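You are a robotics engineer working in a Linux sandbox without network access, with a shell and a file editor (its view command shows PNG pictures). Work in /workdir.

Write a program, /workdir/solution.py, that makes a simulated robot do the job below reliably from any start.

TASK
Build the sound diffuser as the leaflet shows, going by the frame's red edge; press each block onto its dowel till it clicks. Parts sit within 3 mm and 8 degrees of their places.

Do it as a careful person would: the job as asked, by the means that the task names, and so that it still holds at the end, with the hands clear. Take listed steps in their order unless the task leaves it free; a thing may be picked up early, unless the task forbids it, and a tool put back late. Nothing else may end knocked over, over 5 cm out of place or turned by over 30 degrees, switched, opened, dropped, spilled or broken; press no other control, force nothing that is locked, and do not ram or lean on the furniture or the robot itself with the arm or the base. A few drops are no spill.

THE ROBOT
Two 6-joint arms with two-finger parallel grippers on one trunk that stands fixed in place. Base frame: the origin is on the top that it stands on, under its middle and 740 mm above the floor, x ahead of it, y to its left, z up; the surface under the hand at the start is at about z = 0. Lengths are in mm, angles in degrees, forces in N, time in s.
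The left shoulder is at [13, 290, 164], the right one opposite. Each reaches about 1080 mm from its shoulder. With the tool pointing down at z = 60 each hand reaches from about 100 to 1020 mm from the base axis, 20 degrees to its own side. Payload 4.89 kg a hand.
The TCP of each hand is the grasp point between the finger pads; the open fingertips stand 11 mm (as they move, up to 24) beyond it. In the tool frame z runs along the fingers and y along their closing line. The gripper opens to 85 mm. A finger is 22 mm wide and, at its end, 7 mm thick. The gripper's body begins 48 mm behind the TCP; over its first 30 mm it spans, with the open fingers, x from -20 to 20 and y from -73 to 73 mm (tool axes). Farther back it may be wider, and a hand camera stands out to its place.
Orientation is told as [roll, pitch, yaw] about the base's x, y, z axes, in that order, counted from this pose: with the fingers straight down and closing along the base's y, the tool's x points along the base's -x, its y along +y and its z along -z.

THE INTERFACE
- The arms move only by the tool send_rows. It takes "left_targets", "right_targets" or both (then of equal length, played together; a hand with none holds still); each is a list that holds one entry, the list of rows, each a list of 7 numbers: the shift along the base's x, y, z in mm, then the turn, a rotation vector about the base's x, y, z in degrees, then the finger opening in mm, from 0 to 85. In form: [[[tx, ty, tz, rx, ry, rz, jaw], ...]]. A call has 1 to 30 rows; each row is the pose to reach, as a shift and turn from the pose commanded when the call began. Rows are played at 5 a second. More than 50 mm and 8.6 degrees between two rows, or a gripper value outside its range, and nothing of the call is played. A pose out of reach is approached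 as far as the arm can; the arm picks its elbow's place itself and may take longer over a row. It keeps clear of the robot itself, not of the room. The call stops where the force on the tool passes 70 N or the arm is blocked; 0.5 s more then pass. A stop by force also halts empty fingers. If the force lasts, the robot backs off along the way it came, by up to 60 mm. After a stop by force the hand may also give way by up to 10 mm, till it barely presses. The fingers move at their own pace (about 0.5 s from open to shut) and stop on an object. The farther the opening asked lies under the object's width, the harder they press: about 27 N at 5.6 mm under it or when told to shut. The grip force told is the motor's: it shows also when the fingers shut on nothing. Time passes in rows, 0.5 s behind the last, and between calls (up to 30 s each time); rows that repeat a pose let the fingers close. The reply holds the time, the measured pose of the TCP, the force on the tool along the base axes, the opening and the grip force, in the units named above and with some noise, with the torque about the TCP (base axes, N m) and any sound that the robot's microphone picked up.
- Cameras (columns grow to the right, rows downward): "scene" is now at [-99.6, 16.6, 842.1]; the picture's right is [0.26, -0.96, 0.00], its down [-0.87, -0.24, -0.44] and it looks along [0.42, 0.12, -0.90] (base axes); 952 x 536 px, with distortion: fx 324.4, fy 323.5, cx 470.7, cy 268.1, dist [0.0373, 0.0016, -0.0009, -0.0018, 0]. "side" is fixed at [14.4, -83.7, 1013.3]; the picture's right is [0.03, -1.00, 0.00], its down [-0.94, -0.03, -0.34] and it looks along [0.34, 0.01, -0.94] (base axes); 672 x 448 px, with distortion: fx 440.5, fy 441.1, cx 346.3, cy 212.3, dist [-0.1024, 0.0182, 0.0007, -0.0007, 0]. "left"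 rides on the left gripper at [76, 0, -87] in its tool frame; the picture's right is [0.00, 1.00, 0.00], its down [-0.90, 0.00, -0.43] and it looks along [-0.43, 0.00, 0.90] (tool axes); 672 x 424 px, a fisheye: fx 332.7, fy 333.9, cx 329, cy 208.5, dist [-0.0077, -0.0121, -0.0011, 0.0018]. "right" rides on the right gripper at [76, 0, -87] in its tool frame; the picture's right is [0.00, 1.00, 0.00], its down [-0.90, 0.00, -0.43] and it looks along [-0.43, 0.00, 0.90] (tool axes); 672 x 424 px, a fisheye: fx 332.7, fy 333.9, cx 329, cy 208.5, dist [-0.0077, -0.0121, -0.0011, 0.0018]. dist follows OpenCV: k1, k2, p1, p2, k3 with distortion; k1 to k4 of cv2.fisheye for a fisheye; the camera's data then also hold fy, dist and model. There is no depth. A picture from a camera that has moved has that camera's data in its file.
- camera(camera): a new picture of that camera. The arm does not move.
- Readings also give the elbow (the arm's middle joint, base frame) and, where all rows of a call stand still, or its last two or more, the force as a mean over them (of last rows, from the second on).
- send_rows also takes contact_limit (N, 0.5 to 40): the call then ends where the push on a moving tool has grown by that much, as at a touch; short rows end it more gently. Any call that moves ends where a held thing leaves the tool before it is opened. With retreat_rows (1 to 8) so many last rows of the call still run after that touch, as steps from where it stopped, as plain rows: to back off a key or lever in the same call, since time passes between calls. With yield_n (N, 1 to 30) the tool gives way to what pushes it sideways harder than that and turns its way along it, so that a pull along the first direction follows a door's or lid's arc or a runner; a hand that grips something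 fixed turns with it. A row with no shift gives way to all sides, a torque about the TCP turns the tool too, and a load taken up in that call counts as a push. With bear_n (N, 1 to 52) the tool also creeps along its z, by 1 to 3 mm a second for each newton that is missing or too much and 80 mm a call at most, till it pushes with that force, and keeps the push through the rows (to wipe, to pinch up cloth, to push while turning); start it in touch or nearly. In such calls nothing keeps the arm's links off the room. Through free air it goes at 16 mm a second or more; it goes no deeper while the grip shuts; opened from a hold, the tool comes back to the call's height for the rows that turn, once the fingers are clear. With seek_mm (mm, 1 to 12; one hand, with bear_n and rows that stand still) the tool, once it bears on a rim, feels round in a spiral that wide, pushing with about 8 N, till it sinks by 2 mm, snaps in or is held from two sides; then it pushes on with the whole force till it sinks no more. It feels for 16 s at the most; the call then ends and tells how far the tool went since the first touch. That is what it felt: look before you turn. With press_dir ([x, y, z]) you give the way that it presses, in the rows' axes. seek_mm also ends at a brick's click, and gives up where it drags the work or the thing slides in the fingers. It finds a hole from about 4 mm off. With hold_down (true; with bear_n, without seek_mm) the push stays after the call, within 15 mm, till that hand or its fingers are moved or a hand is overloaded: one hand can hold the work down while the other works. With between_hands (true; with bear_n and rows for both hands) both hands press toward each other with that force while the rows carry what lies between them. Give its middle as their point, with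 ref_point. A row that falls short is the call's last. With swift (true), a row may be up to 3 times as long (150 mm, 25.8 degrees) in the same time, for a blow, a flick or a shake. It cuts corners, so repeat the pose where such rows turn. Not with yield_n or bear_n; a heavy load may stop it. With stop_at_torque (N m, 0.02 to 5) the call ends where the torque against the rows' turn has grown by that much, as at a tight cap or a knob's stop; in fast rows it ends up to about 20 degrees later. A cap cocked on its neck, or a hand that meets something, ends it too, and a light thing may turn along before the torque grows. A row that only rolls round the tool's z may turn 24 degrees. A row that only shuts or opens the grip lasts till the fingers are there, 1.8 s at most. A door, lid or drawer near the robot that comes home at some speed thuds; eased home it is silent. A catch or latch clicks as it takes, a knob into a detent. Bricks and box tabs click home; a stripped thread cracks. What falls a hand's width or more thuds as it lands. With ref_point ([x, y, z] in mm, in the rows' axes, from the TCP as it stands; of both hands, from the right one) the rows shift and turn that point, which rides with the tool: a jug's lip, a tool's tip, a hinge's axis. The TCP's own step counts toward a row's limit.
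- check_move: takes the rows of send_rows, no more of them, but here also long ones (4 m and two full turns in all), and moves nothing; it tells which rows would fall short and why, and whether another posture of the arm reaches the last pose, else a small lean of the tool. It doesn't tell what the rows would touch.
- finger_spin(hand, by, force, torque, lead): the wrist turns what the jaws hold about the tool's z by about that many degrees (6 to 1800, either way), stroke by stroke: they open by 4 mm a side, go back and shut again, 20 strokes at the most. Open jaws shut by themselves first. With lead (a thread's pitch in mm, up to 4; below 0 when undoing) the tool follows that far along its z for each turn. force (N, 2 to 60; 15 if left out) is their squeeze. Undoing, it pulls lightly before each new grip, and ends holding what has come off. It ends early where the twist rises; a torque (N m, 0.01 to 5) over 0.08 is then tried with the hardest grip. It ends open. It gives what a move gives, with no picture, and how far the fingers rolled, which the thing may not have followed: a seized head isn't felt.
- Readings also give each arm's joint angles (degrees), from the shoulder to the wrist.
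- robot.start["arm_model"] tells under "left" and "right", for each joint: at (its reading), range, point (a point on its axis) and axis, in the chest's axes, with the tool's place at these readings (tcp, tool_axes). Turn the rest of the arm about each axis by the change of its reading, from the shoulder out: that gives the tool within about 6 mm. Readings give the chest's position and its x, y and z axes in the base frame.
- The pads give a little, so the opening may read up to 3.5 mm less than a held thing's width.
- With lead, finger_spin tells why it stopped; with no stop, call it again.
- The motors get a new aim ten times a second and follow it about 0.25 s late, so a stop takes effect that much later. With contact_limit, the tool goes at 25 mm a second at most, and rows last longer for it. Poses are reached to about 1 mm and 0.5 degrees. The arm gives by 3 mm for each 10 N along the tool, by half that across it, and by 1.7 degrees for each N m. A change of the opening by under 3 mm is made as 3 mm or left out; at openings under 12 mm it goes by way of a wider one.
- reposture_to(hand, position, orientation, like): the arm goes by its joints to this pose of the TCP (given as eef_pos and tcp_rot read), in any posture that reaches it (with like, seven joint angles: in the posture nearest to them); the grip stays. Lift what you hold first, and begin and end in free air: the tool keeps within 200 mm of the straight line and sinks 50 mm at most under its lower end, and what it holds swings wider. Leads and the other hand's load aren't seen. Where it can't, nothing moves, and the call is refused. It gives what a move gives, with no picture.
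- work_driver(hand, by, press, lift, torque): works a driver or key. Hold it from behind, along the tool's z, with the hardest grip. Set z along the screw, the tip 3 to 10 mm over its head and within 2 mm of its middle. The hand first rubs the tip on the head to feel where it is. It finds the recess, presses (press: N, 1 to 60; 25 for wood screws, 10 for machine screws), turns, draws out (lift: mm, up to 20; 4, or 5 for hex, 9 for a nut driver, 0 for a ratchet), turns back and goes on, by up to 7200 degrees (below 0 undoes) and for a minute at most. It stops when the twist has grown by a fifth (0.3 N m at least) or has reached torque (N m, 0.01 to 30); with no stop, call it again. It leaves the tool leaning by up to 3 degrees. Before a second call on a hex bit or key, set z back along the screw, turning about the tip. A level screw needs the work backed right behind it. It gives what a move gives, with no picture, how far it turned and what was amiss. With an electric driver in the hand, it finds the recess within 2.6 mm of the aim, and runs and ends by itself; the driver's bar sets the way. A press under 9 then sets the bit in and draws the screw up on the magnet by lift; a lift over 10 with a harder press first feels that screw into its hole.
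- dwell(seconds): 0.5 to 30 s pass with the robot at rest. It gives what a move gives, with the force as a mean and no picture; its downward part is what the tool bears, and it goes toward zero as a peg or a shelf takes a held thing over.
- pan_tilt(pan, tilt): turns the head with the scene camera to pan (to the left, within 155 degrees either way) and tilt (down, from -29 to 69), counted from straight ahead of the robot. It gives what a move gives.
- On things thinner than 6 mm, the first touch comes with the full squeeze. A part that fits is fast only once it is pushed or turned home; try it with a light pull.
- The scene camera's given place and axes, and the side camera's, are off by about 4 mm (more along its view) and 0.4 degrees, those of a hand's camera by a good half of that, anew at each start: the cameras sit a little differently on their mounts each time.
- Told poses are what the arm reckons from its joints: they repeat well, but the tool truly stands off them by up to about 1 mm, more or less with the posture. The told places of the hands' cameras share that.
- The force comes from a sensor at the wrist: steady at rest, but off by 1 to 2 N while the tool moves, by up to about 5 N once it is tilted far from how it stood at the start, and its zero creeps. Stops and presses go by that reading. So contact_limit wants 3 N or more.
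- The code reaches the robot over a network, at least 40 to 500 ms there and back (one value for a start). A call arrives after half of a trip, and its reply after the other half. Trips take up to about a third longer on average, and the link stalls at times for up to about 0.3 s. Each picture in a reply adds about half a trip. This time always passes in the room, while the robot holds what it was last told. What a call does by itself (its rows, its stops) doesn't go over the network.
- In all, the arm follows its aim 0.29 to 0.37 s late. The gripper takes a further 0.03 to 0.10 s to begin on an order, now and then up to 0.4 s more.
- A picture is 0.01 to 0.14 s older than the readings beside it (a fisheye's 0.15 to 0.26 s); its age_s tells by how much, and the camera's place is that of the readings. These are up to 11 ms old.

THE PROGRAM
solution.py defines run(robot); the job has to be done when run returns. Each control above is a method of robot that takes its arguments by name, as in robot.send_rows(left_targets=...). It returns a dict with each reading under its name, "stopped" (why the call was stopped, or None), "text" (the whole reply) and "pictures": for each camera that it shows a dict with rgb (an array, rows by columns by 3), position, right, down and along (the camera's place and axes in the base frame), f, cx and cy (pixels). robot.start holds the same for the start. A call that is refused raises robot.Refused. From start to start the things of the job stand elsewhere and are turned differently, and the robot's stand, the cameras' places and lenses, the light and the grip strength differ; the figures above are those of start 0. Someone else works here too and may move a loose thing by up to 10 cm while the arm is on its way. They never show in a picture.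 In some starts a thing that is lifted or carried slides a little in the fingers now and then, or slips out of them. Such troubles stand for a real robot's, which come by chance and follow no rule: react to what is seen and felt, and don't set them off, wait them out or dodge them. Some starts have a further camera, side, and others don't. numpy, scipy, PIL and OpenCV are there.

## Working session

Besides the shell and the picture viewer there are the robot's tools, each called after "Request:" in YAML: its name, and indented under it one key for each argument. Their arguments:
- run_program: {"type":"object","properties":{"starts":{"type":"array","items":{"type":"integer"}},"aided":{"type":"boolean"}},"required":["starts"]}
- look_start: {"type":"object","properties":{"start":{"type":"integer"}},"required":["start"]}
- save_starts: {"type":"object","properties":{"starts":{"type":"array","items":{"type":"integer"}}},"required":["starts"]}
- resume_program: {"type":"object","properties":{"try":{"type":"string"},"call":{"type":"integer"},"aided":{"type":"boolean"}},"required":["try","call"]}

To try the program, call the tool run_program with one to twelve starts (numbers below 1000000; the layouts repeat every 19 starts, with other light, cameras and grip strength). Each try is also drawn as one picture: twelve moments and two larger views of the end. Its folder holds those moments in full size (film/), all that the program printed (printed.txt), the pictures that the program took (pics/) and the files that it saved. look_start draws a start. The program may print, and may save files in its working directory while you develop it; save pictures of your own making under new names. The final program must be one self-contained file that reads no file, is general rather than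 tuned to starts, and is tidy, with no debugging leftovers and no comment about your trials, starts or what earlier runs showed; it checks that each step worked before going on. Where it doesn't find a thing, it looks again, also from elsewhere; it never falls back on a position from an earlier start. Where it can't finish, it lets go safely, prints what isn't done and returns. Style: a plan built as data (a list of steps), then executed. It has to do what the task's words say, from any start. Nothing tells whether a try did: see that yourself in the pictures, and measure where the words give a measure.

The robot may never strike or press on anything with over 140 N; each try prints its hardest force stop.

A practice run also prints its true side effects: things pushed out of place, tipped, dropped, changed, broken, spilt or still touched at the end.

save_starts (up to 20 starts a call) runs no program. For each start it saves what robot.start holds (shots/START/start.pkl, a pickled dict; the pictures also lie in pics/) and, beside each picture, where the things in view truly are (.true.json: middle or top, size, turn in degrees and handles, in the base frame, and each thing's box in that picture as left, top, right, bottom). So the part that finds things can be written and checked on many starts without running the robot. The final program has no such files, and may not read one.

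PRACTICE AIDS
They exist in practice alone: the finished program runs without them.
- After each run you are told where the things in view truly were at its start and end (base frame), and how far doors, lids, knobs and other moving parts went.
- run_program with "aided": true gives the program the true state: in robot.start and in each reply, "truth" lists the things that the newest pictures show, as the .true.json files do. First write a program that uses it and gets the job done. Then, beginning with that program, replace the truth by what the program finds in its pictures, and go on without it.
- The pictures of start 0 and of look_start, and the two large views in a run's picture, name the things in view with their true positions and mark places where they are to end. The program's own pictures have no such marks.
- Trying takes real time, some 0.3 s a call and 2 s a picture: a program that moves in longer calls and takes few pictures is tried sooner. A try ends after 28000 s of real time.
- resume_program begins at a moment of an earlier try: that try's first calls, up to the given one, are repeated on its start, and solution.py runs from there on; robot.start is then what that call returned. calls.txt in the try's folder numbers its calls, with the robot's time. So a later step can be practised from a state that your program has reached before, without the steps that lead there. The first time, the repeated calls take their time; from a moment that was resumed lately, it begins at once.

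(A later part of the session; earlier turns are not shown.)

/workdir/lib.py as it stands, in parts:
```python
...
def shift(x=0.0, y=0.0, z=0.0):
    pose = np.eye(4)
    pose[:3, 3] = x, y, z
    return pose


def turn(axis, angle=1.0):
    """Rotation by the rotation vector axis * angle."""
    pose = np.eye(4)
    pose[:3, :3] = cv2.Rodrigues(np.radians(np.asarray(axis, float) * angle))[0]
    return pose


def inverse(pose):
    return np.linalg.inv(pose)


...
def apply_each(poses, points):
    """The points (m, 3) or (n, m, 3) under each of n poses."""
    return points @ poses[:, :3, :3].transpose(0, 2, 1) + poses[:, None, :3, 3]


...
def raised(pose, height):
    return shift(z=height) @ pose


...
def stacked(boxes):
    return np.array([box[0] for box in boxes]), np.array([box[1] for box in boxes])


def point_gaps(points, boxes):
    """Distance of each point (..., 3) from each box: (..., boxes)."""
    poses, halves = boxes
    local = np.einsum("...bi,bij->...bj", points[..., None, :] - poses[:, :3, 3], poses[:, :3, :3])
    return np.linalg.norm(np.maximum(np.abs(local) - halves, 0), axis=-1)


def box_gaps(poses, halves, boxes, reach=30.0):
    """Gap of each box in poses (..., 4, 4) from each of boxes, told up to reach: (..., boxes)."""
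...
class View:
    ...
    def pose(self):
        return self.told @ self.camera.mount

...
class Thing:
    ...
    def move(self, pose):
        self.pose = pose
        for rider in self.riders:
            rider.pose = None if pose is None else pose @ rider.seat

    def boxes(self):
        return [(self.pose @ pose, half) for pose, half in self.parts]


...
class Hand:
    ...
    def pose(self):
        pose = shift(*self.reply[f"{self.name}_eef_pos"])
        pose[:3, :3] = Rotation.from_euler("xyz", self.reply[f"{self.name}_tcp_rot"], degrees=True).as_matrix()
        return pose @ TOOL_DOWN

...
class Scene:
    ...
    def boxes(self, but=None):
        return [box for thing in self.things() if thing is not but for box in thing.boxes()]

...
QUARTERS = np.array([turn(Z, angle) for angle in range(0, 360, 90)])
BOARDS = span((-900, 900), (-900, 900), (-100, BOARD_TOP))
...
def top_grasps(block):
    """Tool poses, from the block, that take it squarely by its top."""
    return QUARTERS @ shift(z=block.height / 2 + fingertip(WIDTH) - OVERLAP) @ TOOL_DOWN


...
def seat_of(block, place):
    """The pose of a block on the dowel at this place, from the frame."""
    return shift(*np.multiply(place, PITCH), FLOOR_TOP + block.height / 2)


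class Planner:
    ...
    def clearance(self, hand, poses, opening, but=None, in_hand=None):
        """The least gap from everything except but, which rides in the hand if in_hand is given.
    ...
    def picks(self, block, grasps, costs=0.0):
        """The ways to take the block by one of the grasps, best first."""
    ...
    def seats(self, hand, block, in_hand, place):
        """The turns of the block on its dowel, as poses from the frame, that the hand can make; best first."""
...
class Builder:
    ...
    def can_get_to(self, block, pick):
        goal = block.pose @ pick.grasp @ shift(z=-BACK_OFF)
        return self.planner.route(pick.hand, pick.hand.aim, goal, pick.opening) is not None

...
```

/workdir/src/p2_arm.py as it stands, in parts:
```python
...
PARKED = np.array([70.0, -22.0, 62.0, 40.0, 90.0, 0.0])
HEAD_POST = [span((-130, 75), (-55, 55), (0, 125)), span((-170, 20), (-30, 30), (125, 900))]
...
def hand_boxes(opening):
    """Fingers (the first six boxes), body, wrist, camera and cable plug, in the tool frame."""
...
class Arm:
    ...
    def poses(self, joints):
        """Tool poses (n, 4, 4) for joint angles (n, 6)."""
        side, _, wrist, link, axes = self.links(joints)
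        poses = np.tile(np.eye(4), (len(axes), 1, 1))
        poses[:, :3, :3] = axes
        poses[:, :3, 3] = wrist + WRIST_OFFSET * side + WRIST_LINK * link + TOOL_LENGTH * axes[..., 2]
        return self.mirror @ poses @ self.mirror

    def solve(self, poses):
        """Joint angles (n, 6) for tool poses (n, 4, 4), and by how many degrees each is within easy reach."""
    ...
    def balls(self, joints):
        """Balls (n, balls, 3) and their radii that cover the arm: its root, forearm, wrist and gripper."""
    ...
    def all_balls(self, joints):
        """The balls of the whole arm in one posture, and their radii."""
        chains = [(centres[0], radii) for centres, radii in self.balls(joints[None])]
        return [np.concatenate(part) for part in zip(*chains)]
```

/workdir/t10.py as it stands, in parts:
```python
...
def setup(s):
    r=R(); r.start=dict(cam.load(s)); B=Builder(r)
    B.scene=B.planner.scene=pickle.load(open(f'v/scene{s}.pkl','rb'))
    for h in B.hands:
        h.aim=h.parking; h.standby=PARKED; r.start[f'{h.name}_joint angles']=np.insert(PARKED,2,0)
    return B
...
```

View /workdir/runs/011_start0/film.png

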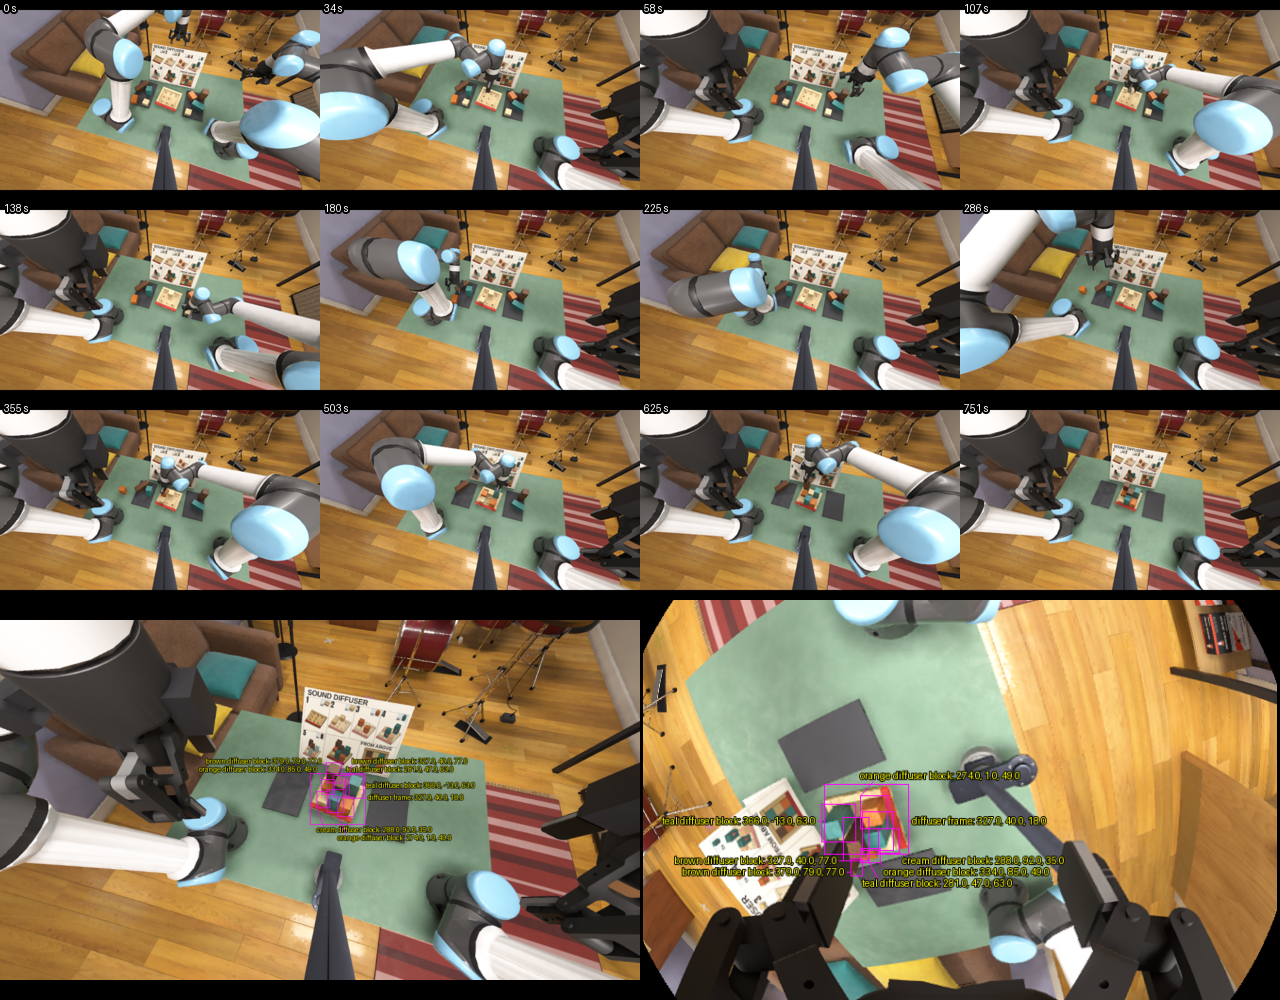

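```bash
cd /workdir; cat runs/011_start0/printed.txt; grep -v "rows\|advance\|look\|inhand" runs/011_start0/log.txt | cut -c1-150 | sed -n 13,200p; grep -c snap runs/011_start0/log.txt
```

```text
32 t82      teal block [ 319.43 -197.84   30.54] [0.34 0.94 0.  ]
32 t82      brown block [370.77 294.74  29.94] [-0.83  0.56  0.  ]
32 t82      brown block [ 400.22 -217.87   70.3 ] [-0. -0.  1.]
32 t82 take cream block 
34 t92      refit cream block [ 0.31  0.17 -0.1  -0.69 -0.58 -0.18] sharp 0.92
34 t92      hole cream block 1 0.24
39 t102 mount right (1, 0)
41 t107      refit frame [ 0.03  0.4  -0.37 -0.   -0.01 -0.09] sharp 0.95
41 t107 lower right  (0, 0)
42 t109         err [ 0.62 -0.06 -0.15 -0.01 -0.26  0.09]
43 t110         err [ 0.62 -0.16 -0.45 -0.01 -0.26 -0.11]
46 t117 press_home cream block
49 t124         err [ 0.2   0.02 -1.64 -0.2   0.04  0.07]
50 t126         err [ 0.2  -0.18 -1.46  0.11  0.09  0.07]
51 t127         err [ 0.1  -0.48 -0.66  0.11  0.09  0.07]
51 t127 take cream block 
53 t130      refit cream block [ 0.66  0.49 -0.6   1.02 -0.21  0.13] sharp 0.92
53 t130      hole cream block 1 0.26
54 t133         err [-0.12  0.25 -0.63  0.08  0.12  0.16]
58 t140 mount right (-1, 1)
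60 t148         err [-0.26 -0.57 -0.59  0.05  0.15  0.14]
61 t148      refit frame [-0.92 -1.43  0.21  0.01 -0.01 -0.04] sharp 0.95
61 t148 lower right  (0, 0)
64 t155         err [-0.61  0.71  0.21  0.13 -0.03 -0.21]
67 t162 move_aside orange block
67 t162 inspect orange block
69 t168      refit orange block [ 0.87  0.47  0.17 -0.4  -0.51 -0.42] sharp 0.90
69 t168      hole orange block 1 12.23
69 t168 take orange block 
71 t180         err [-0.68  0.03  0.04 -0.05  0.24  0.04]
72 t180      refit orange block [-0.72 -0.32 -0.8  -0.08 -1.01  0.22] sharp 0.91
74 t186         err [-0.4   0.6   0.04  0.28  0.48  0.28]
75 t188         err [-0.2   0.6   0.34  0.35  0.08  0.38]
77 t190 set_down left
79 t199         err [-0.32  0.61  0.28  0.22 -0.25  0.27]
84 t207 move_aside orange block
84 t207 take orange block 
86 t210      refit orange block [-0.07  0.16 -1.59 -0.03  0.15  0.51] sharp 0.93
86 t210      hole orange block 1 0.83
87 t213         err [-0.38 -0.41  0.67  0.24 -0.1   0.18]
88 t217         err [-0.85  0.22 -0.31  0.24 -0.1   0.18]
89 t218         err [-0.85  0.12 -0.11  0.24 -0.2   0.18]
90 t220         err [-0.85  0.32  0.19  0.24 -0.1   0.18]
91 t220 set_down left
97 t231         err [-0.39 -0.12 -0.73  0.06 -0.31  0.11]
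97 t231 move_aside orange block
97 t231 take orange block 
99 t234      refit orange block [ 0.35  0.1  -0.74  0.03  0.2   0.38] sharp 0.93
99 t234      hole orange block 1 0.79
104 t244 set_down left
105 t246         err [-0.72 -0.19  0.13 -0.03 -0.33  0.37]
107 t248         err [-0.96  0.58 -0.03 -0.01 -0.27  0.36]
111 t256 move_aside orange block
111 t256 take orange block 
112 t259         err [ 0.79  0.62  0.2  -0.09 -0.13  0.36]
113 t259      refit orange block [ 0.35  0.   -0.8   0.13  0.23  0.26] sharp 0.93
113 t259      hole orange block 1 0.78
114 t261         err [ 0.14  0.59 -0.01 -0.21 -0.26  0.1 ]
118 t269 set_down left
119 t271         err [ 0.74 -0.04 -0.1   0.   -0.07  0.02]
121 t274         err [ 0.75  0.18  0.04 -0.02 -0.16  0.02]
122 t276         err [ 0.85  0.28  0.1   0.08 -0.16  0.09]
123 t278         err [ 0.85  0.28  0.1   0.08 -0.16  0.09]
124 t280         err [ 0.37  0.51 -0.63 -0.02 -0.16  0.12]
124 t280 move_aside orange block
124 t280 inspect orange block
128 t298         err [ 0.44 -0.63 -0.57 -0.31 -0.13 -0.17]
129 t298      refit orange block [-0.13 -0.73 -0.4   0.07  0.66 -0.15] sharp 0.95
129 t298      hole orange block 1 0.73
129 t298 take orange block 
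131 t301      refit orange block [-0.15  0.23  0.2  -0.19  0.11 -0.23] sharp 0.93
131 t301      hole orange block 1 1.09
132 t304         err [-0.17 -0.56 -0.42 -0.12 -0.31 -0.  ]
136 t312 set_down right
140 t323         err [-0.37 -0.   -0.7  -0.26  0.07 -0.33]
143 t329 take orange block 
145 t333      refit orange block [ 0.91 -0.69 -0.22 -0.   -0.1   0.2 ] sharp 0.93
145 t333      hole orange block 1 0.88
150 t343 mount right (0, 1)
152 t349      refit frame [ 0.45  0.43  0.28  0.    0.   -0.09] sharp 0.83
152 t349 lower right  (0, 0)
156 t356         err [-0.61 -0.06  0.01 -0.07  0.36 -0.12]
160 t364 press_home orange block
161 t366         err [-0.3  -0.03 -0.65  0.05  0.41 -0.5 ]
163 t371         err [ 0.3  -0.03 -1.25  0.04  0.31 -0.5 ]
164 t373         err [-0.3  -0.13 -2.45  0.14  0.3  -0.2 ]
165 t375 move_aside orange block
165 t375 take orange block 
168 t386      refit orange block [ 1.76  0.59 -0.94 -0.34  0.41 -0.05] sharp 0.88
168 t386      hole orange block 1 0.90
173 t396 set_down left
179 t407         err [ 0.32  0.61 -0.66  0.24  0.28  0.13]
179 t407 take orange block 
180 t409         err [ 0.18 -0.   -0.64  0.26  0.02  0.17]
181 t409      refit orange block [-0.49  0.18  0.62  0.01  0.09 -0.24] sharp 0.93
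181 t409      hole orange block 1 0.79
182 t411         err [ 0.61 -0.26 -0.26  0.26  0.03  0.4 ]
186 t419 mount left (-1, -1)
188 t424      refit frame [ 1.04 -0.39  0.83  0.01 -0.01  0.28] sharp 0.94
188 t424 lower left  (0, 0)
189 t429         err [ 0.43  0.5  -0.63  0.1   0.16  0.2 ]
190 t430         err [ 0.43  0.5  -1.03  0.1   0.16  0.2 ]
192 t451         err [  1.93  -1.4  -17.33   0.74   0.38   1.  ]
193 t454         err [  1.93  -1.4  -16.93   0.64   0.39   1.1 ]
194 t456         err [  2.43  -2.9  -20.33   0.36  -0.18   0.09]
195 t457 press_home orange block
198 t464         err [-0.08  0.02 -1.74  0.04 -0.29  0.22]
199 t466         err [-0.08 -0.08 -2.44  0.07 -0.09  0.22]
200 t468 take teal block 
202 t470      refit teal block [ 0.5  -1.38 -1.25 -0.18  0.13  0.17] sharp 0.91
202 t470      hole teal block 1 1.06
203 t473         err [ 0.26  0.65  0.18  0.28 -0.21  0.25]
207 t480 mount left (1, -1)
209 t484      refit frame [ 1.67  0.84  0.22  0.01 -0.   -0.25] sharp 0.92
209 t484 lower left  (0, 0)
215 t497         err [ 0.03  0.61 -0.3   0.26  0.07  0.18]
216 t499 press_home teal block
217 t501         err [-0.05  0.28 -0.69  0.23 -0.32  0.36]
219 t506         err [ 0.25  0.28 -1.5   0.12 -0.4   0.26]
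220 t508         err [ 0.15  0.48 -2.49 -0.01  0.12  0.27]
221 t510         err [ 0.35  0.58  0.01 -0.01  0.12  0.27]
221 t510 move_aside teal block
221 t510 inspect teal block
223 t513      refit teal block [ 0.48 -1.13  0.69  0.85  0.13  0.04] sharp 0.84
223 t513      hole teal block 1 7.92
223 t513 take teal block 
224 t520         err [ 0.75  0.69  0.2   0.   -0.    0.2 ]
225 t525         err [-0.12 -0.24 -0.63  0.4   0.39 -0.1 ]
226 t525      refit teal block [-0.47  1.89 -1.01 -0.92  0.21  0.17] sharp 0.91
226 t525      hole teal block 1 0.70
230 t535         err [-0.37 -0.34 -0.54  0.29  0.56 -0.38]
231 t535 set_down right
237 t550 take teal block 
239 t556      refit teal block [ 0.11  0.35  0.06 -0.3  -0.12 -0.3 ] sharp 0.93
239 t556      hole teal block 1 0.58
244 t565 mount right (-1, 0)
246 t570      refit frame [-0.71 -0.32 -0.64 -0.    0.   -0.04] sharp 0.97
246 t570 lower right  (0, 0)
247 t574         err [ 0.1  -0.41  0.28 -0.58  0.16 -0.33]
248 t576         err [-0.1  -0.31  0.18 -0.58  0.16 -0.53]
249 t577         err [ 0.1  -0.12  0.48 -0.58  0.16 -0.53]
250 t579         err [-0.28  0.26  0.58  0.03  0.16 -0.43]
252 t583         err [ 0.32  0.46  0.98 -0.22 -0.1  -0.43]
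257 t593 press_home teal block
260 t600         err [ 0.17  0.08 -1.34 -0.33 -0.03 -0.5 ]
261 t602         err [-0.53 -0.22 -3.14 -0.41  0.08 -0.5 ]
262 t603 take brown block 
264 t607      refit brown block [-0.86 -0.05 -1.7   0.45 -0.18 -0.22] sharp 0.92
264 t607      hole brown block 1 0.34
265 t609         err [-0.36 -0.21 -0.18 -0.62  0.05 -0.32]
266 t612         err [-0.57 -0.82  0.02 -0.62  0.05 -0.32]
267 t614         err [-0.57 -0.72  0.22 -0.41  0.13 -0.32]
269 t616 mount right (1, 1)
271 t622      refit frame [-0.12  0.43  0.01  0.   -0.02  0.04] sharp 0.96
271 t622 lower right  (0, 0)
273 t627         err [ 0.26 -0.26  0.56  0.14  0.33 -0.28]
282 t644         err [-0.71 -0.28 -0.27 -0.07  0.26 -0.28]
282 t644 press_home brown block
285 t650 move_aside brown block
285 t650 inspect brown block
286 t654         err [-0.4  -0.25  0.66 -0.31  0.55 -0.3 ]
287 t654      refit brown block [-1.71 -0.19  0.58 -0.06  0.39 -0.06] sharp 0.93
287 t654      hole brown block -1 4.93
287 t654 take brown block 
289 t666         err [ 0.4   0.67  0.26 -0.06  0.13  0.29]
290 t666      refit brown block [ 2.52 -0.38 -1.05 -0.29 -0.55  0.03] sharp 0.93
293 t674         err [ 0.26  0.62  0.66 -0.22  0.02  0.26]
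295 t676 set_down left
298 t684         err [ 0.56  0.36  0.4   0.38 -0.05  0.1 ]
301 t690         err [ 0.65  0.58 -0.01  0.29  0.02  0.09]
301 t690 take brown block 
302 t694         err [ 0.6   0.63  0.03 -0.16 -0.08  0.21]
303 t694      refit brown block [ 1.11  0.62 -0.11 -0.4   0.1   0.17] sharp 0.94
303 t694      hole brown block 1 0.88
304 t697         err [ 0.75 -0.05  0.14  0.24 -0.18  0.05]
305 t701         err [ 1.    0.29 -0.06  0.21 -0.08  0.05]
306 t703         err [ 1.    0.19  0.14  0.21 -0.08  0.05]
307 t705         err [ 0.6  -0.01  0.14  0.21 -0.08  0.05]
308 t705 mount left (0, 0)
310 t710      refit frame [ 0.46 -0.12 -0.13 -0.03  0.02  0.13] sharp 0.97
310 t710 lower left  (0, 0)
311 t712         err [ 0.22  0.84  0.13  0.12 -0.11 -0.05]
313 t716         err [ 0.76  0.06 -0.27  0.12 -0.11 -0.05]
314 t718         err [ 0.56  0.16  0.23  0.12 -0.11 -0.05]
315 t720         err [ 0.9   0.76 -0.17  0.12 -0.11 -0.05]
316 t722         err [ 0.79  0.56 -0.07  0.12 -0.11 -0.05]
317 t724         err [ 0.73  0.42  0.33  0.12 -0.11 -0.05]
318 t726         err [ 0.62  0.32  0.13  0.12 -0.11 -0.05]
8
```

```bash
cd /workdir && awk '$1>=69 && $1<=124' runs/011_start0/log.txt | grep -v "err\|look\|sharp" | cut -c1-150; awk '$1>=186 && $1<=199' runs/011_start0/log.txt | cut -c1-220;  grep "snap\|bear" runs/011_start0/log.txt | cut -c1-200
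```

```text
69 t168      hole orange block 1 12.23
69 t168 take orange block 
70 t176    rows r 25  [0.0, -193.2, 615.9] [0.2, -0.1, 69.8] F [0.6, 0.6, 0.2] gap 58.0  
71 t180    rows l 19  [281.9, 319.1, 96.1] [0.2, 44.9, 8.6] F [-0.6, 2.1, -0.8] gap 76.4  
73 t182    rows l 4  [281.0, 318.8, 96.2] [0.4, 44.0, 9.3] F [-1.2, 1.8, -0.6] gap 76.4  
74 t186    rows l 15 {'contact_limit': 6.0} [232.5, 312.3, 45.5] [0.4, 44.1, 9.2] F [-1.5, 2.1, -0.8] gap 76.4  
75 t188    rows l 2  [232.7, 312.3, 45.8] [0.4, 43.7, 9.3] F [-1.0, 1.9, 0.4] gap 45.3  
76 t190    rows l 6  [232.5, 312.1, 80.9] [0.4, 43.7, 9.3] F [-1.3, 1.7, -2.0] gap 45.3  
77 t190      inhand [-11.57   0.28   9.97] [-0.71 -0.01 -0.7 ] [-0.7  -0.01  0.71]
77 t190 set_down left
78 t196    rows l 23  [291.0, 412.6, 114.1] [26.3, -38.1, 142.5] F [-1.1, 1.9, -2.0] gap 45.3  
79 t199    rows l 8  [299.9, 436.0, 63.0] [-0.9, -45.3, -178.7] F [-1.1, 1.5, -1.2] gap 45.3  
80 t199      inhand [-11.7    0.41  10.03] [-0.71 -0.01 -0.7 ] [-0.7  -0.01  0.71]
81 t201    rows l 4  [300.3, 435.8, 44.8] [-0.9, -45.4, -178.8] F [-0.6, 1.8, -1.5] gap 45.3  
82 t203    rows l 11 {'contact_limit': 4.0} [300.4, 435.9, 34.4] [-0.9, -45.4, -178.8] F [-1.9, 1.8, -0.7] gap 45.3 CONTACT 
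83 t205    rows l 2  [300.4, 436.0, 34.3] [-0.9, -45.4, -178.8] F [-1.6, 1.9, -0.8] gap 70.4  
84 t207    rows l 6  [350.3, 435.6, 83.6] [-0.9, -45.4, -178.8] F [-1.1, 1.8, -0.3] gap 70.4  
84 t207 advance Step(colour='orange', place=(0, 1))
84 t207 move_aside orange block
84 t207 take orange block 
85 t210    rows l 8  [304.8, 434.7, 111.0] [-0.5, -14.8, -179.5] F [-0.7, 0.0, -0.8] gap 76.4  
86 t210      hole orange block 1 0.83
87 t213    rows l 4  [304.8, 435.0, 110.1] [-0.5, -14.9, -179.0] F [-0.5, 0.6, -0.6] gap 76.4  
88 t217    rows l 15 {'contact_limit': 6.0} [286.2, 435.7, 41.5] [-0.5, -14.9, -179.0] F [-0.6, 0.3, 0.1] gap 76.4  
89 t218    rows l 2  [286.2, 435.6, 41.7] [-0.5, -14.8, -179.0] F [-0.9, -0.3, 0.0] gap 46.0  
90 t220    rows l 6  [286.2, 435.8, 77.0] [-0.5, -14.9, -179.0] F [-0.3, 0.0, -1.5] gap 46.0  
91 t220      inhand [0.14 0.69 7.67] [-0.26 -0.01 -0.97] [-0.97 -0.    0.26]
91 t220 set_down left
92 t223    rows l 4  [286.5, 436.0, 71.8] [-0.5, -14.9, -179.5] F [-1.3, 0.3, -1.2] gap 46.0  
93 t223      inhand [0.19 0.65 7.66] [-0.26 -0.01 -0.96] [-0.96 -0.    0.26]
94 t225    rows l 4  [286.5, 435.9, 53.6] [-0.4, -15.0, -179.5] F [-0.9, -0.1, -0.9] gap 46.0  
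95 t228    rows l 11 {'contact_limit': 4.0} [286.3, 435.8, 42.0] [-0.5, -14.9, -179.5] F [-0.3, -0.1, 0.3] gap 46.0 CONTACT 
96 t229    rows l 2  [286.3, 435.8, 41.9] [-0.4, -14.9, -179.5] F [-0.5, 0.0, -0.7] gap 69.9  
97 t231    rows l 6  [304.8, 435.2, 108.9] [-0.4, -14.9, -179.5] F [-1.2, 0.4, -1.8] gap 69.9  
97 t231 advance Step(colour='orange', place=(0, 1))
97 t231 move_aside orange block
97 t231 take orange block 
98 t234    rows l 4  [303.9, 434.9, 109.8] [-0.4, -14.9, -179.5] F [-0.9, 0.5, -1.8] gap 75.9  
99 t234      hole orange block 1 0.79
100 t236    rows l 4  [304.8, 435.1, 109.0] [-0.4, -14.9, -179.5] F [-1.0, 0.4, -1.3] gap 75.9  
101 t240    rows l 15 {'contact_limit': 6.0} [286.4, 435.1, 41.4] [-0.4, -15.0, -179.5] F [-0.8, 0.0, -0.1] gap 75.9  
102 t242    rows l 2  [286.5, 435.1, 41.6] [-0.5, -14.9, -179.1] F [-0.6, 0.3, 0.1] gap 46.5  
103 t244    rows l 6  [286.5, 435.1, 76.1] [-0.5, -14.9, -179.1] F [-0.9, -0.6, -1.2] gap 46.5  
104 t244      inhand [-0.24  0.62  7.72] [-0.27 -0.01 -0.96] [-0.96 -0.01  0.27]
104 t244 set_down left
105 t246    rows l 4  [286.6, 435.4, 71.5] [-0.3, -15.4, -179.2] F [-0.9, 0.4, -0.8] gap 46.5  
106 t246      inhand [-0.2   0.65  7.66] [-0.27 -0.01 -0.96] [-0.96 -0.01  0.27]
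107 t248    rows l 4  [286.3, 436.2, 53.3] [-0.3, -15.4, -179.2] F [-0.9, -0.1, -0.2] gap 46.5  
108 t250    rows l 4  [287.7, 435.6, 52.9] [-0.3, -15.4, -179.2] F [-1.3, 0.2, -0.9] gap 46.5  
109 t252    rows l 11 {'contact_limit': 4.0} [287.1, 435.4, 41.9] [-0.4, -15.4, -179.2] F [-0.4, 0.2, 0.0] gap 46.5 CONTACT 
110 t254    rows l 2  [287.0, 435.4, 41.8] [-0.4, -15.4, -179.2] F [-0.5, 0.0, -0.3] gap 70.4  
111 t256    rows l 6  [306.5, 435.7, 109.2] [-0.4, -15.6, -179.2] F [-0.7, 0.3, -0.9] gap 70.4  
111 t256 advance Step(colour='orange', place=(0, 1))
111 t256 move_aside orange block
111 t256 take orange block 
112 t259    rows l 4  [305.5, 435.4, 110.2] [0.0, -14.6, -179.3] F [-0.4, 0.1, -0.6] gap 76.4  
113 t259      hole orange block 1 0.78
114 t261    rows l 4  [305.5, 435.3, 109.1] [0.0, -14.7, -179.3] F [-0.8, 0.7, -0.8] gap 76.4  
115 t265    rows l 15 {'contact_limit': 6.0} [287.4, 434.5, 41.1] [-0.5, -14.9, -179.2] F [-0.7, 0.3, -0.1] gap 76.4  
116 t267    rows l 2  [287.6, 434.6, 41.4] [-0.5, -14.9, -179.2] F [-1.1, 0.4, 0.1] gap 46.5  
117 t269    rows l 6  [287.8, 434.7, 76.2] [-0.5, -14.9, -179.2] F [-0.7, 0.1, -1.5] gap 46.5  
118 t269      inhand [-1.21  0.77  7.49] [-0.27 -0.01 -0.96] [-0.96 -0.    0.27]
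118 t269 set_down left
119 t271    rows l 4  [288.9, 435.7, 70.8] [-0.3, -15.4, -179.8] F [-0.5, 0.5, -1.0] gap 46.5  
120 t271      inhand [-1.26  0.75  7.58] [-0.27 -0.01 -0.96] [-0.96 -0.    0.27]
121 t274    rows l 4  [289.0, 435.9, 53.0] [-0.3, -15.4, -179.8] F [-0.8, 0.2, -0.8] gap 46.5  
122 t276    rows l 11 {'contact_limit': 4.0} [289.1, 436.0, 41.7] [-0.4, -15.4, -179.7] F [-0.6, 0.5, 0.9] gap 46.5 CONTACT 
123 t278    rows l 2  [289.1, 436.0, 41.7] [-0.4, -15.4, -179.7] F [-0.7, 0.5, 0.5] gap 70.4  
124 t280    rows l 6  [307.4, 435.9, 108.4] [-0.3, -15.4, -179.7] F [-0.9, -0.2, -1.0] gap 70.4  
124 t280 advance Step(colour='orange', place=(0, 1))
124 t280 move_aside orange block
124 t280 inspect orange block
186 t419      inhand sharp 0.90
186 t419      inhand [ 0.23  0.45 35.69] [ 0.01  0.01 -1.  ] [1.   0.   0.01]
186 t419 mount left (-1, -1)
187 t424    rows l 21  [271.8, 0.6, 174.4] [0.2, 0.6, -98.5] F [-0.7, -0.6, -0.4] gap 44.9  
187 t424 look left
188 t424      inhand sharp 0.90
188 t424      inhand [ 0.06  0.45 35.81] [ 0.01  0.01 -1.  ] [1.   0.   0.01]
188 t424      refit frame [ 1.04 -0.39  0.83  0.01 -0.01  0.28] sharp 0.94
188 t424 lower left  (0, 0)
189 t429    rows l 14 {'contact_limit': 6.0} [273.2, 0.2, 109.1] [0.2, 0.6, -98.0] F [-0.9, -0.1, 0.0] gap 44.9  
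189 t429         err [ 0.43  0.5  -0.63  0.1   0.16  0.2 ]
190 t430    rows l 3  [273.2, 0.2, 108.7] [0.2, 0.6, -98.0] F [-1.5, -0.4, -0.4] gap 44.9  
190 t430         err [ 0.43  0.5  -1.03  0.1   0.16  0.2 ]
191 t432    rows l 12 {'contact_limit': 6.0} [273.2, -0.4, 101.1] [0.1, 0.2, -98.0] F [-0.6, -0.2, -1.1] gap 44.9 CONTACT 
192 t451    rows l 3 {'bear_n': 16.0, 'seek_mm': 3.0} [274.7, -1.7, 84.0] [-0.1, 1.2, -97.2] F [-6.1, 5.3, 9.0] gap 44.9  
192 t451         err [  1.93  -1.4  -17.33   0.74   0.38   1.  ]
193 t454    rows l 2  [274.7, -1.7, 84.4] [-0.1, 1.1, -97.1] F [-1.6, 0.2, 0.0] gap 58.0  
193 t454         err [  1.93  -1.4  -16.93   0.64   0.39   1.1 ]
194 t456    rows l 5  [275.2, -3.2, 122.0] [0.5, 0.9, -98.1] F [-1.1, 0.0, 0.2] gap 58.0  
194 t456         err [  2.43  -2.9  -20.33   0.36  -0.18   0.09]
195 t457    rows l 4  [273.1, 0.0, 142.5] [0.5, 0.9, -98.1] F [-1.1, 0.2, -0.2] gap 58.0  
195 t457 advance Step(colour='orange', place=(-1, -1))
195 t457 press_home orange block
196 t459    rows l 4  [273.3, 0.1, 122.1] [0.2, 0.2, -98.1] F [-0.9, -0.6, -0.3] gap 0.0  
197 t461    rows l 9 {'contact_limit': 6.0} [273.4, 0.2, 108.7] [0.2, 0.2, -98.1] F [-1.0, -0.2, 0.4] gap 0.0 CONTACT 
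198 t464    rows l 8 {'bear_n': 25.0} [273.4, -0.0, 107.2] [0.3, 0.1, -98.1] F [-5.7, 5.5, 26.4] gap 0.0  ['heard: snap']
198 t464         err [-0.08  0.02 -1.74  0.04 -0.29  0.22]
199 t466    rows l 6  [273.4, -0.1, 155.7] [0.1, 0.1, -98.1] F [-0.8, 0.1, -0.6] gap 84.9  
199 t466         err [-0.08 -0.08 -2.44  0.07 -0.09  0.22]
49 t124    rows r 8 {'bear_n': 25.0} [370.8, 33.5, 79.0] [-0.2, 0.0, -8.4] F [-4.7, -5.2, 23.0] gap 0.0  ['heard: snap']
65 t158    rows r 3 {'bear_n': 16.0, 'seek_mm': 3.0} [285.5, 91.2, 58.1] [0.1, 0.1, 171.4] F [0.5, 0.2, 2.2] gap 44.9 it sank and bears again, or is held from two sides ['heard: snap']
163 t371    rows r 8 {'bear_n': 25.0} [331.8, 84.7, 106.9] [0.3, 0.0, 80.9] F [-3.4, -5.8, 25.1] gap 0.0  ['heard: snap']
192 t451    rows l 3 {'bear_n': 16.0, 'seek_mm': 3.0} [274.7, -1.7, 84.0] [-0.1, 1.2, -97.2] F [-6.1, 5.3, 9.0] gap 44.9  
198 t464    rows l 8 {'bear_n': 25.0} [273.4, -0.0, 107.2] [0.3, 0.1, -98.1] F [-5.7, 5.5, 26.4] gap 0.0  ['heard: snap']
219 t506    rows l 8 {'bear_n': 25.0} [366.2, -12.4, 135.2] [0.4, 0.2, -98.3] F [-5.2, 5.1, 25.0] gap 0.0  ['heard: snap']
260 t600    rows r 8 {'bear_n': 25.0} [281.3, 46.3, 135.2] [0.3, 0.1, 170.9] F [-1.1, -5.5, 24.7] gap 0.0  ['heard: snap']
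284 t648    rows r 9 {'contact_limit': 6.0} [378.8, 78.4, 163.7] [0.4, 0.2, 80.9] F [0.2, -0.8, -0.9] gap 0.0 CONTACT ['heard: snap']
325 t740    rows l 8 {'bear_n': 25.0} [328.0, 39.7, 163.3] [-0.3, -0.2, -8.4] F [-4.9, 0.9, 24.6] gap 0.0  ['heard: snap']
```

```bash
cd /workdir && cat > t14.py <<'E'
from t10 import *
B=setup(0); sc=B.scene
for k,pl in((0,(1,0)),(1,(-1,1))):
    b=sc.blocks[k]; b.seat=seat_of(b,pl); sc.frame.riders.append(b)
sc.frame.move(sc.frame.pose)
b=sc.blocks[2]; b.pose=shift(286,436,34)@turn(Z,0); b.bore_known=True
P=B.planner.picks(b,top_grasps(b))
for p in P[:6]:
    print(p.hand.name,p.opening,B.can_get_to(b,p),len(B.planner.seats(p.hand,b,inverse(p.grasp),(0,1))))
h=B.hands[1]; poses=sc.frame.pose@seat_of(b,(0,1))@QUARTERS@P[0].grasp
print(h.arm.solve(poses))
for lift in(0,15,60,140): print(lift,B.planner.clearance(h,raised(poses,lift),58,b))
E
python t14.py
```

```text
Traceback (most recent call last):
  File "/workdir/t14.py", line 10, in <module>
    h=B.hands[1]; poses=sc.frame.pose@seat_of(b,(0,1))@QUARTERS@P[0].grasp
                                                                ~^^^
IndexError: list index out of range
```

```bash
cd /workdir && cat > t11.py <<'E'
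from t10 import *
def terms(B,hand,poses,opening,but):
    joints,spare=hand.arm.solve(poses); root,forearm,wrist,_=hand.arm.balls(joints); sc=B.scene
    th=stacked(sc.boxes(but)); hp=stacked(HEAD_POST); parts=stacked(hand_boxes(opening))
    other=[o for o in B.hands if o is not hand][0]
    c,r=other.arm.all_balls(PARKED); idle=(c[None],r)
    T={'hand':box_gaps(poses[:,None]@parts[0],parts[1],th),'boards':box_gaps(poses[:,None]@parts[0],parts[1],stacked([BOARDS])),'post':box_gaps(poses[:,None]@parts[0],parts[1],hp),'reach':(18+7*spare)[:,None,None]}
    for n,(c,r) in zip(('root','fore','wrist'),((root[0][:,4:],root[1][4:]),forearm,wrist)):
        T[n+'-thing']=point_gaps(c,stacked(sc.boxes(but)+[BOARDS]))-r[:,None]-4; T[n+'-post']=point_gaps(c,hp)-r[:,None]-4
    for n,(c,r) in zip(('root','fore','idle'),(root,forearm,idle)): T['hand-'+n]=point_gaps(apply_each(inverse(poses),c),parts)-r[:,None]-4
    for n,((c,r),(o,z)) in zip(['wrist-root','wrist-idle','fore-idle'],((wrist,root),(wrist,idle),(forearm,idle))): T[n]=np.linalg.norm(c[:,:,None]-o[:,None],axis=-1)-r[:,None]-z-4
    return {n:t.min((1,2)) for n,t in T.items()},joints
def explain(B,hand,poses,opening,but,lim=8):
    T,J=terms(B,hand,np.array(poses),opening,but)
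    for i,p in enumerate(poses): print('   ',hand.name,p[:3,3].round(),p[:3,2],J[i].round(),{n:round(t[i]) for n,t in T.items() if t[i]<lim})
E
cat > t14.py <<'E'
from t11 import *
B=setup(0); sc=B.scene
b=sc.blocks[2]; b.pose=shift(286,436,34)@turn(Z,0); b.bore_known=True
explain(B,B.hands[1],b.pose@top_grasps(b),76,b)
explain(B,B.hands[1],raised(b.pose@top_grasps(b),90),76,b)
E
python t14.py
```

```text
    left [286. 436.  71.] [ 0.  0. -1.] [-40. -38. 156. 118.  90. -40.] {}
    left [286. 436.  71.] [ 0.  0. -1.] [-40. -38. 156. 118.  90.  50.] {}
    left [286. 436.  71.] [ 0.  0. -1.] [-40. -38. 156. 118.  90. 140.] {}
    left [286. 436.  71.] [ 0.  0. -1.] [ -40.  -38.  156.  118.   90. -130.] {}
    left [286. 436. 161.] [ 0.  0. -1.] [-40. -46. 144.  98.  90. -40.] {'fore-post': 4}
    left [286. 436. 161.] [ 0.  0. -1.] [-40. -46. 144.  98.  90.  50.] {'fore-post': 4}
    left [286. 436. 161.] [ 0.  0. -1.] [-40. -46. 144.  98.  90. 140.] {'fore-post': 4}
    left [286. 436. 161.] [ 0.  0. -1.] [ -40.  -46.  144.   98.   90. -130.] {'fore-post': 4}
```

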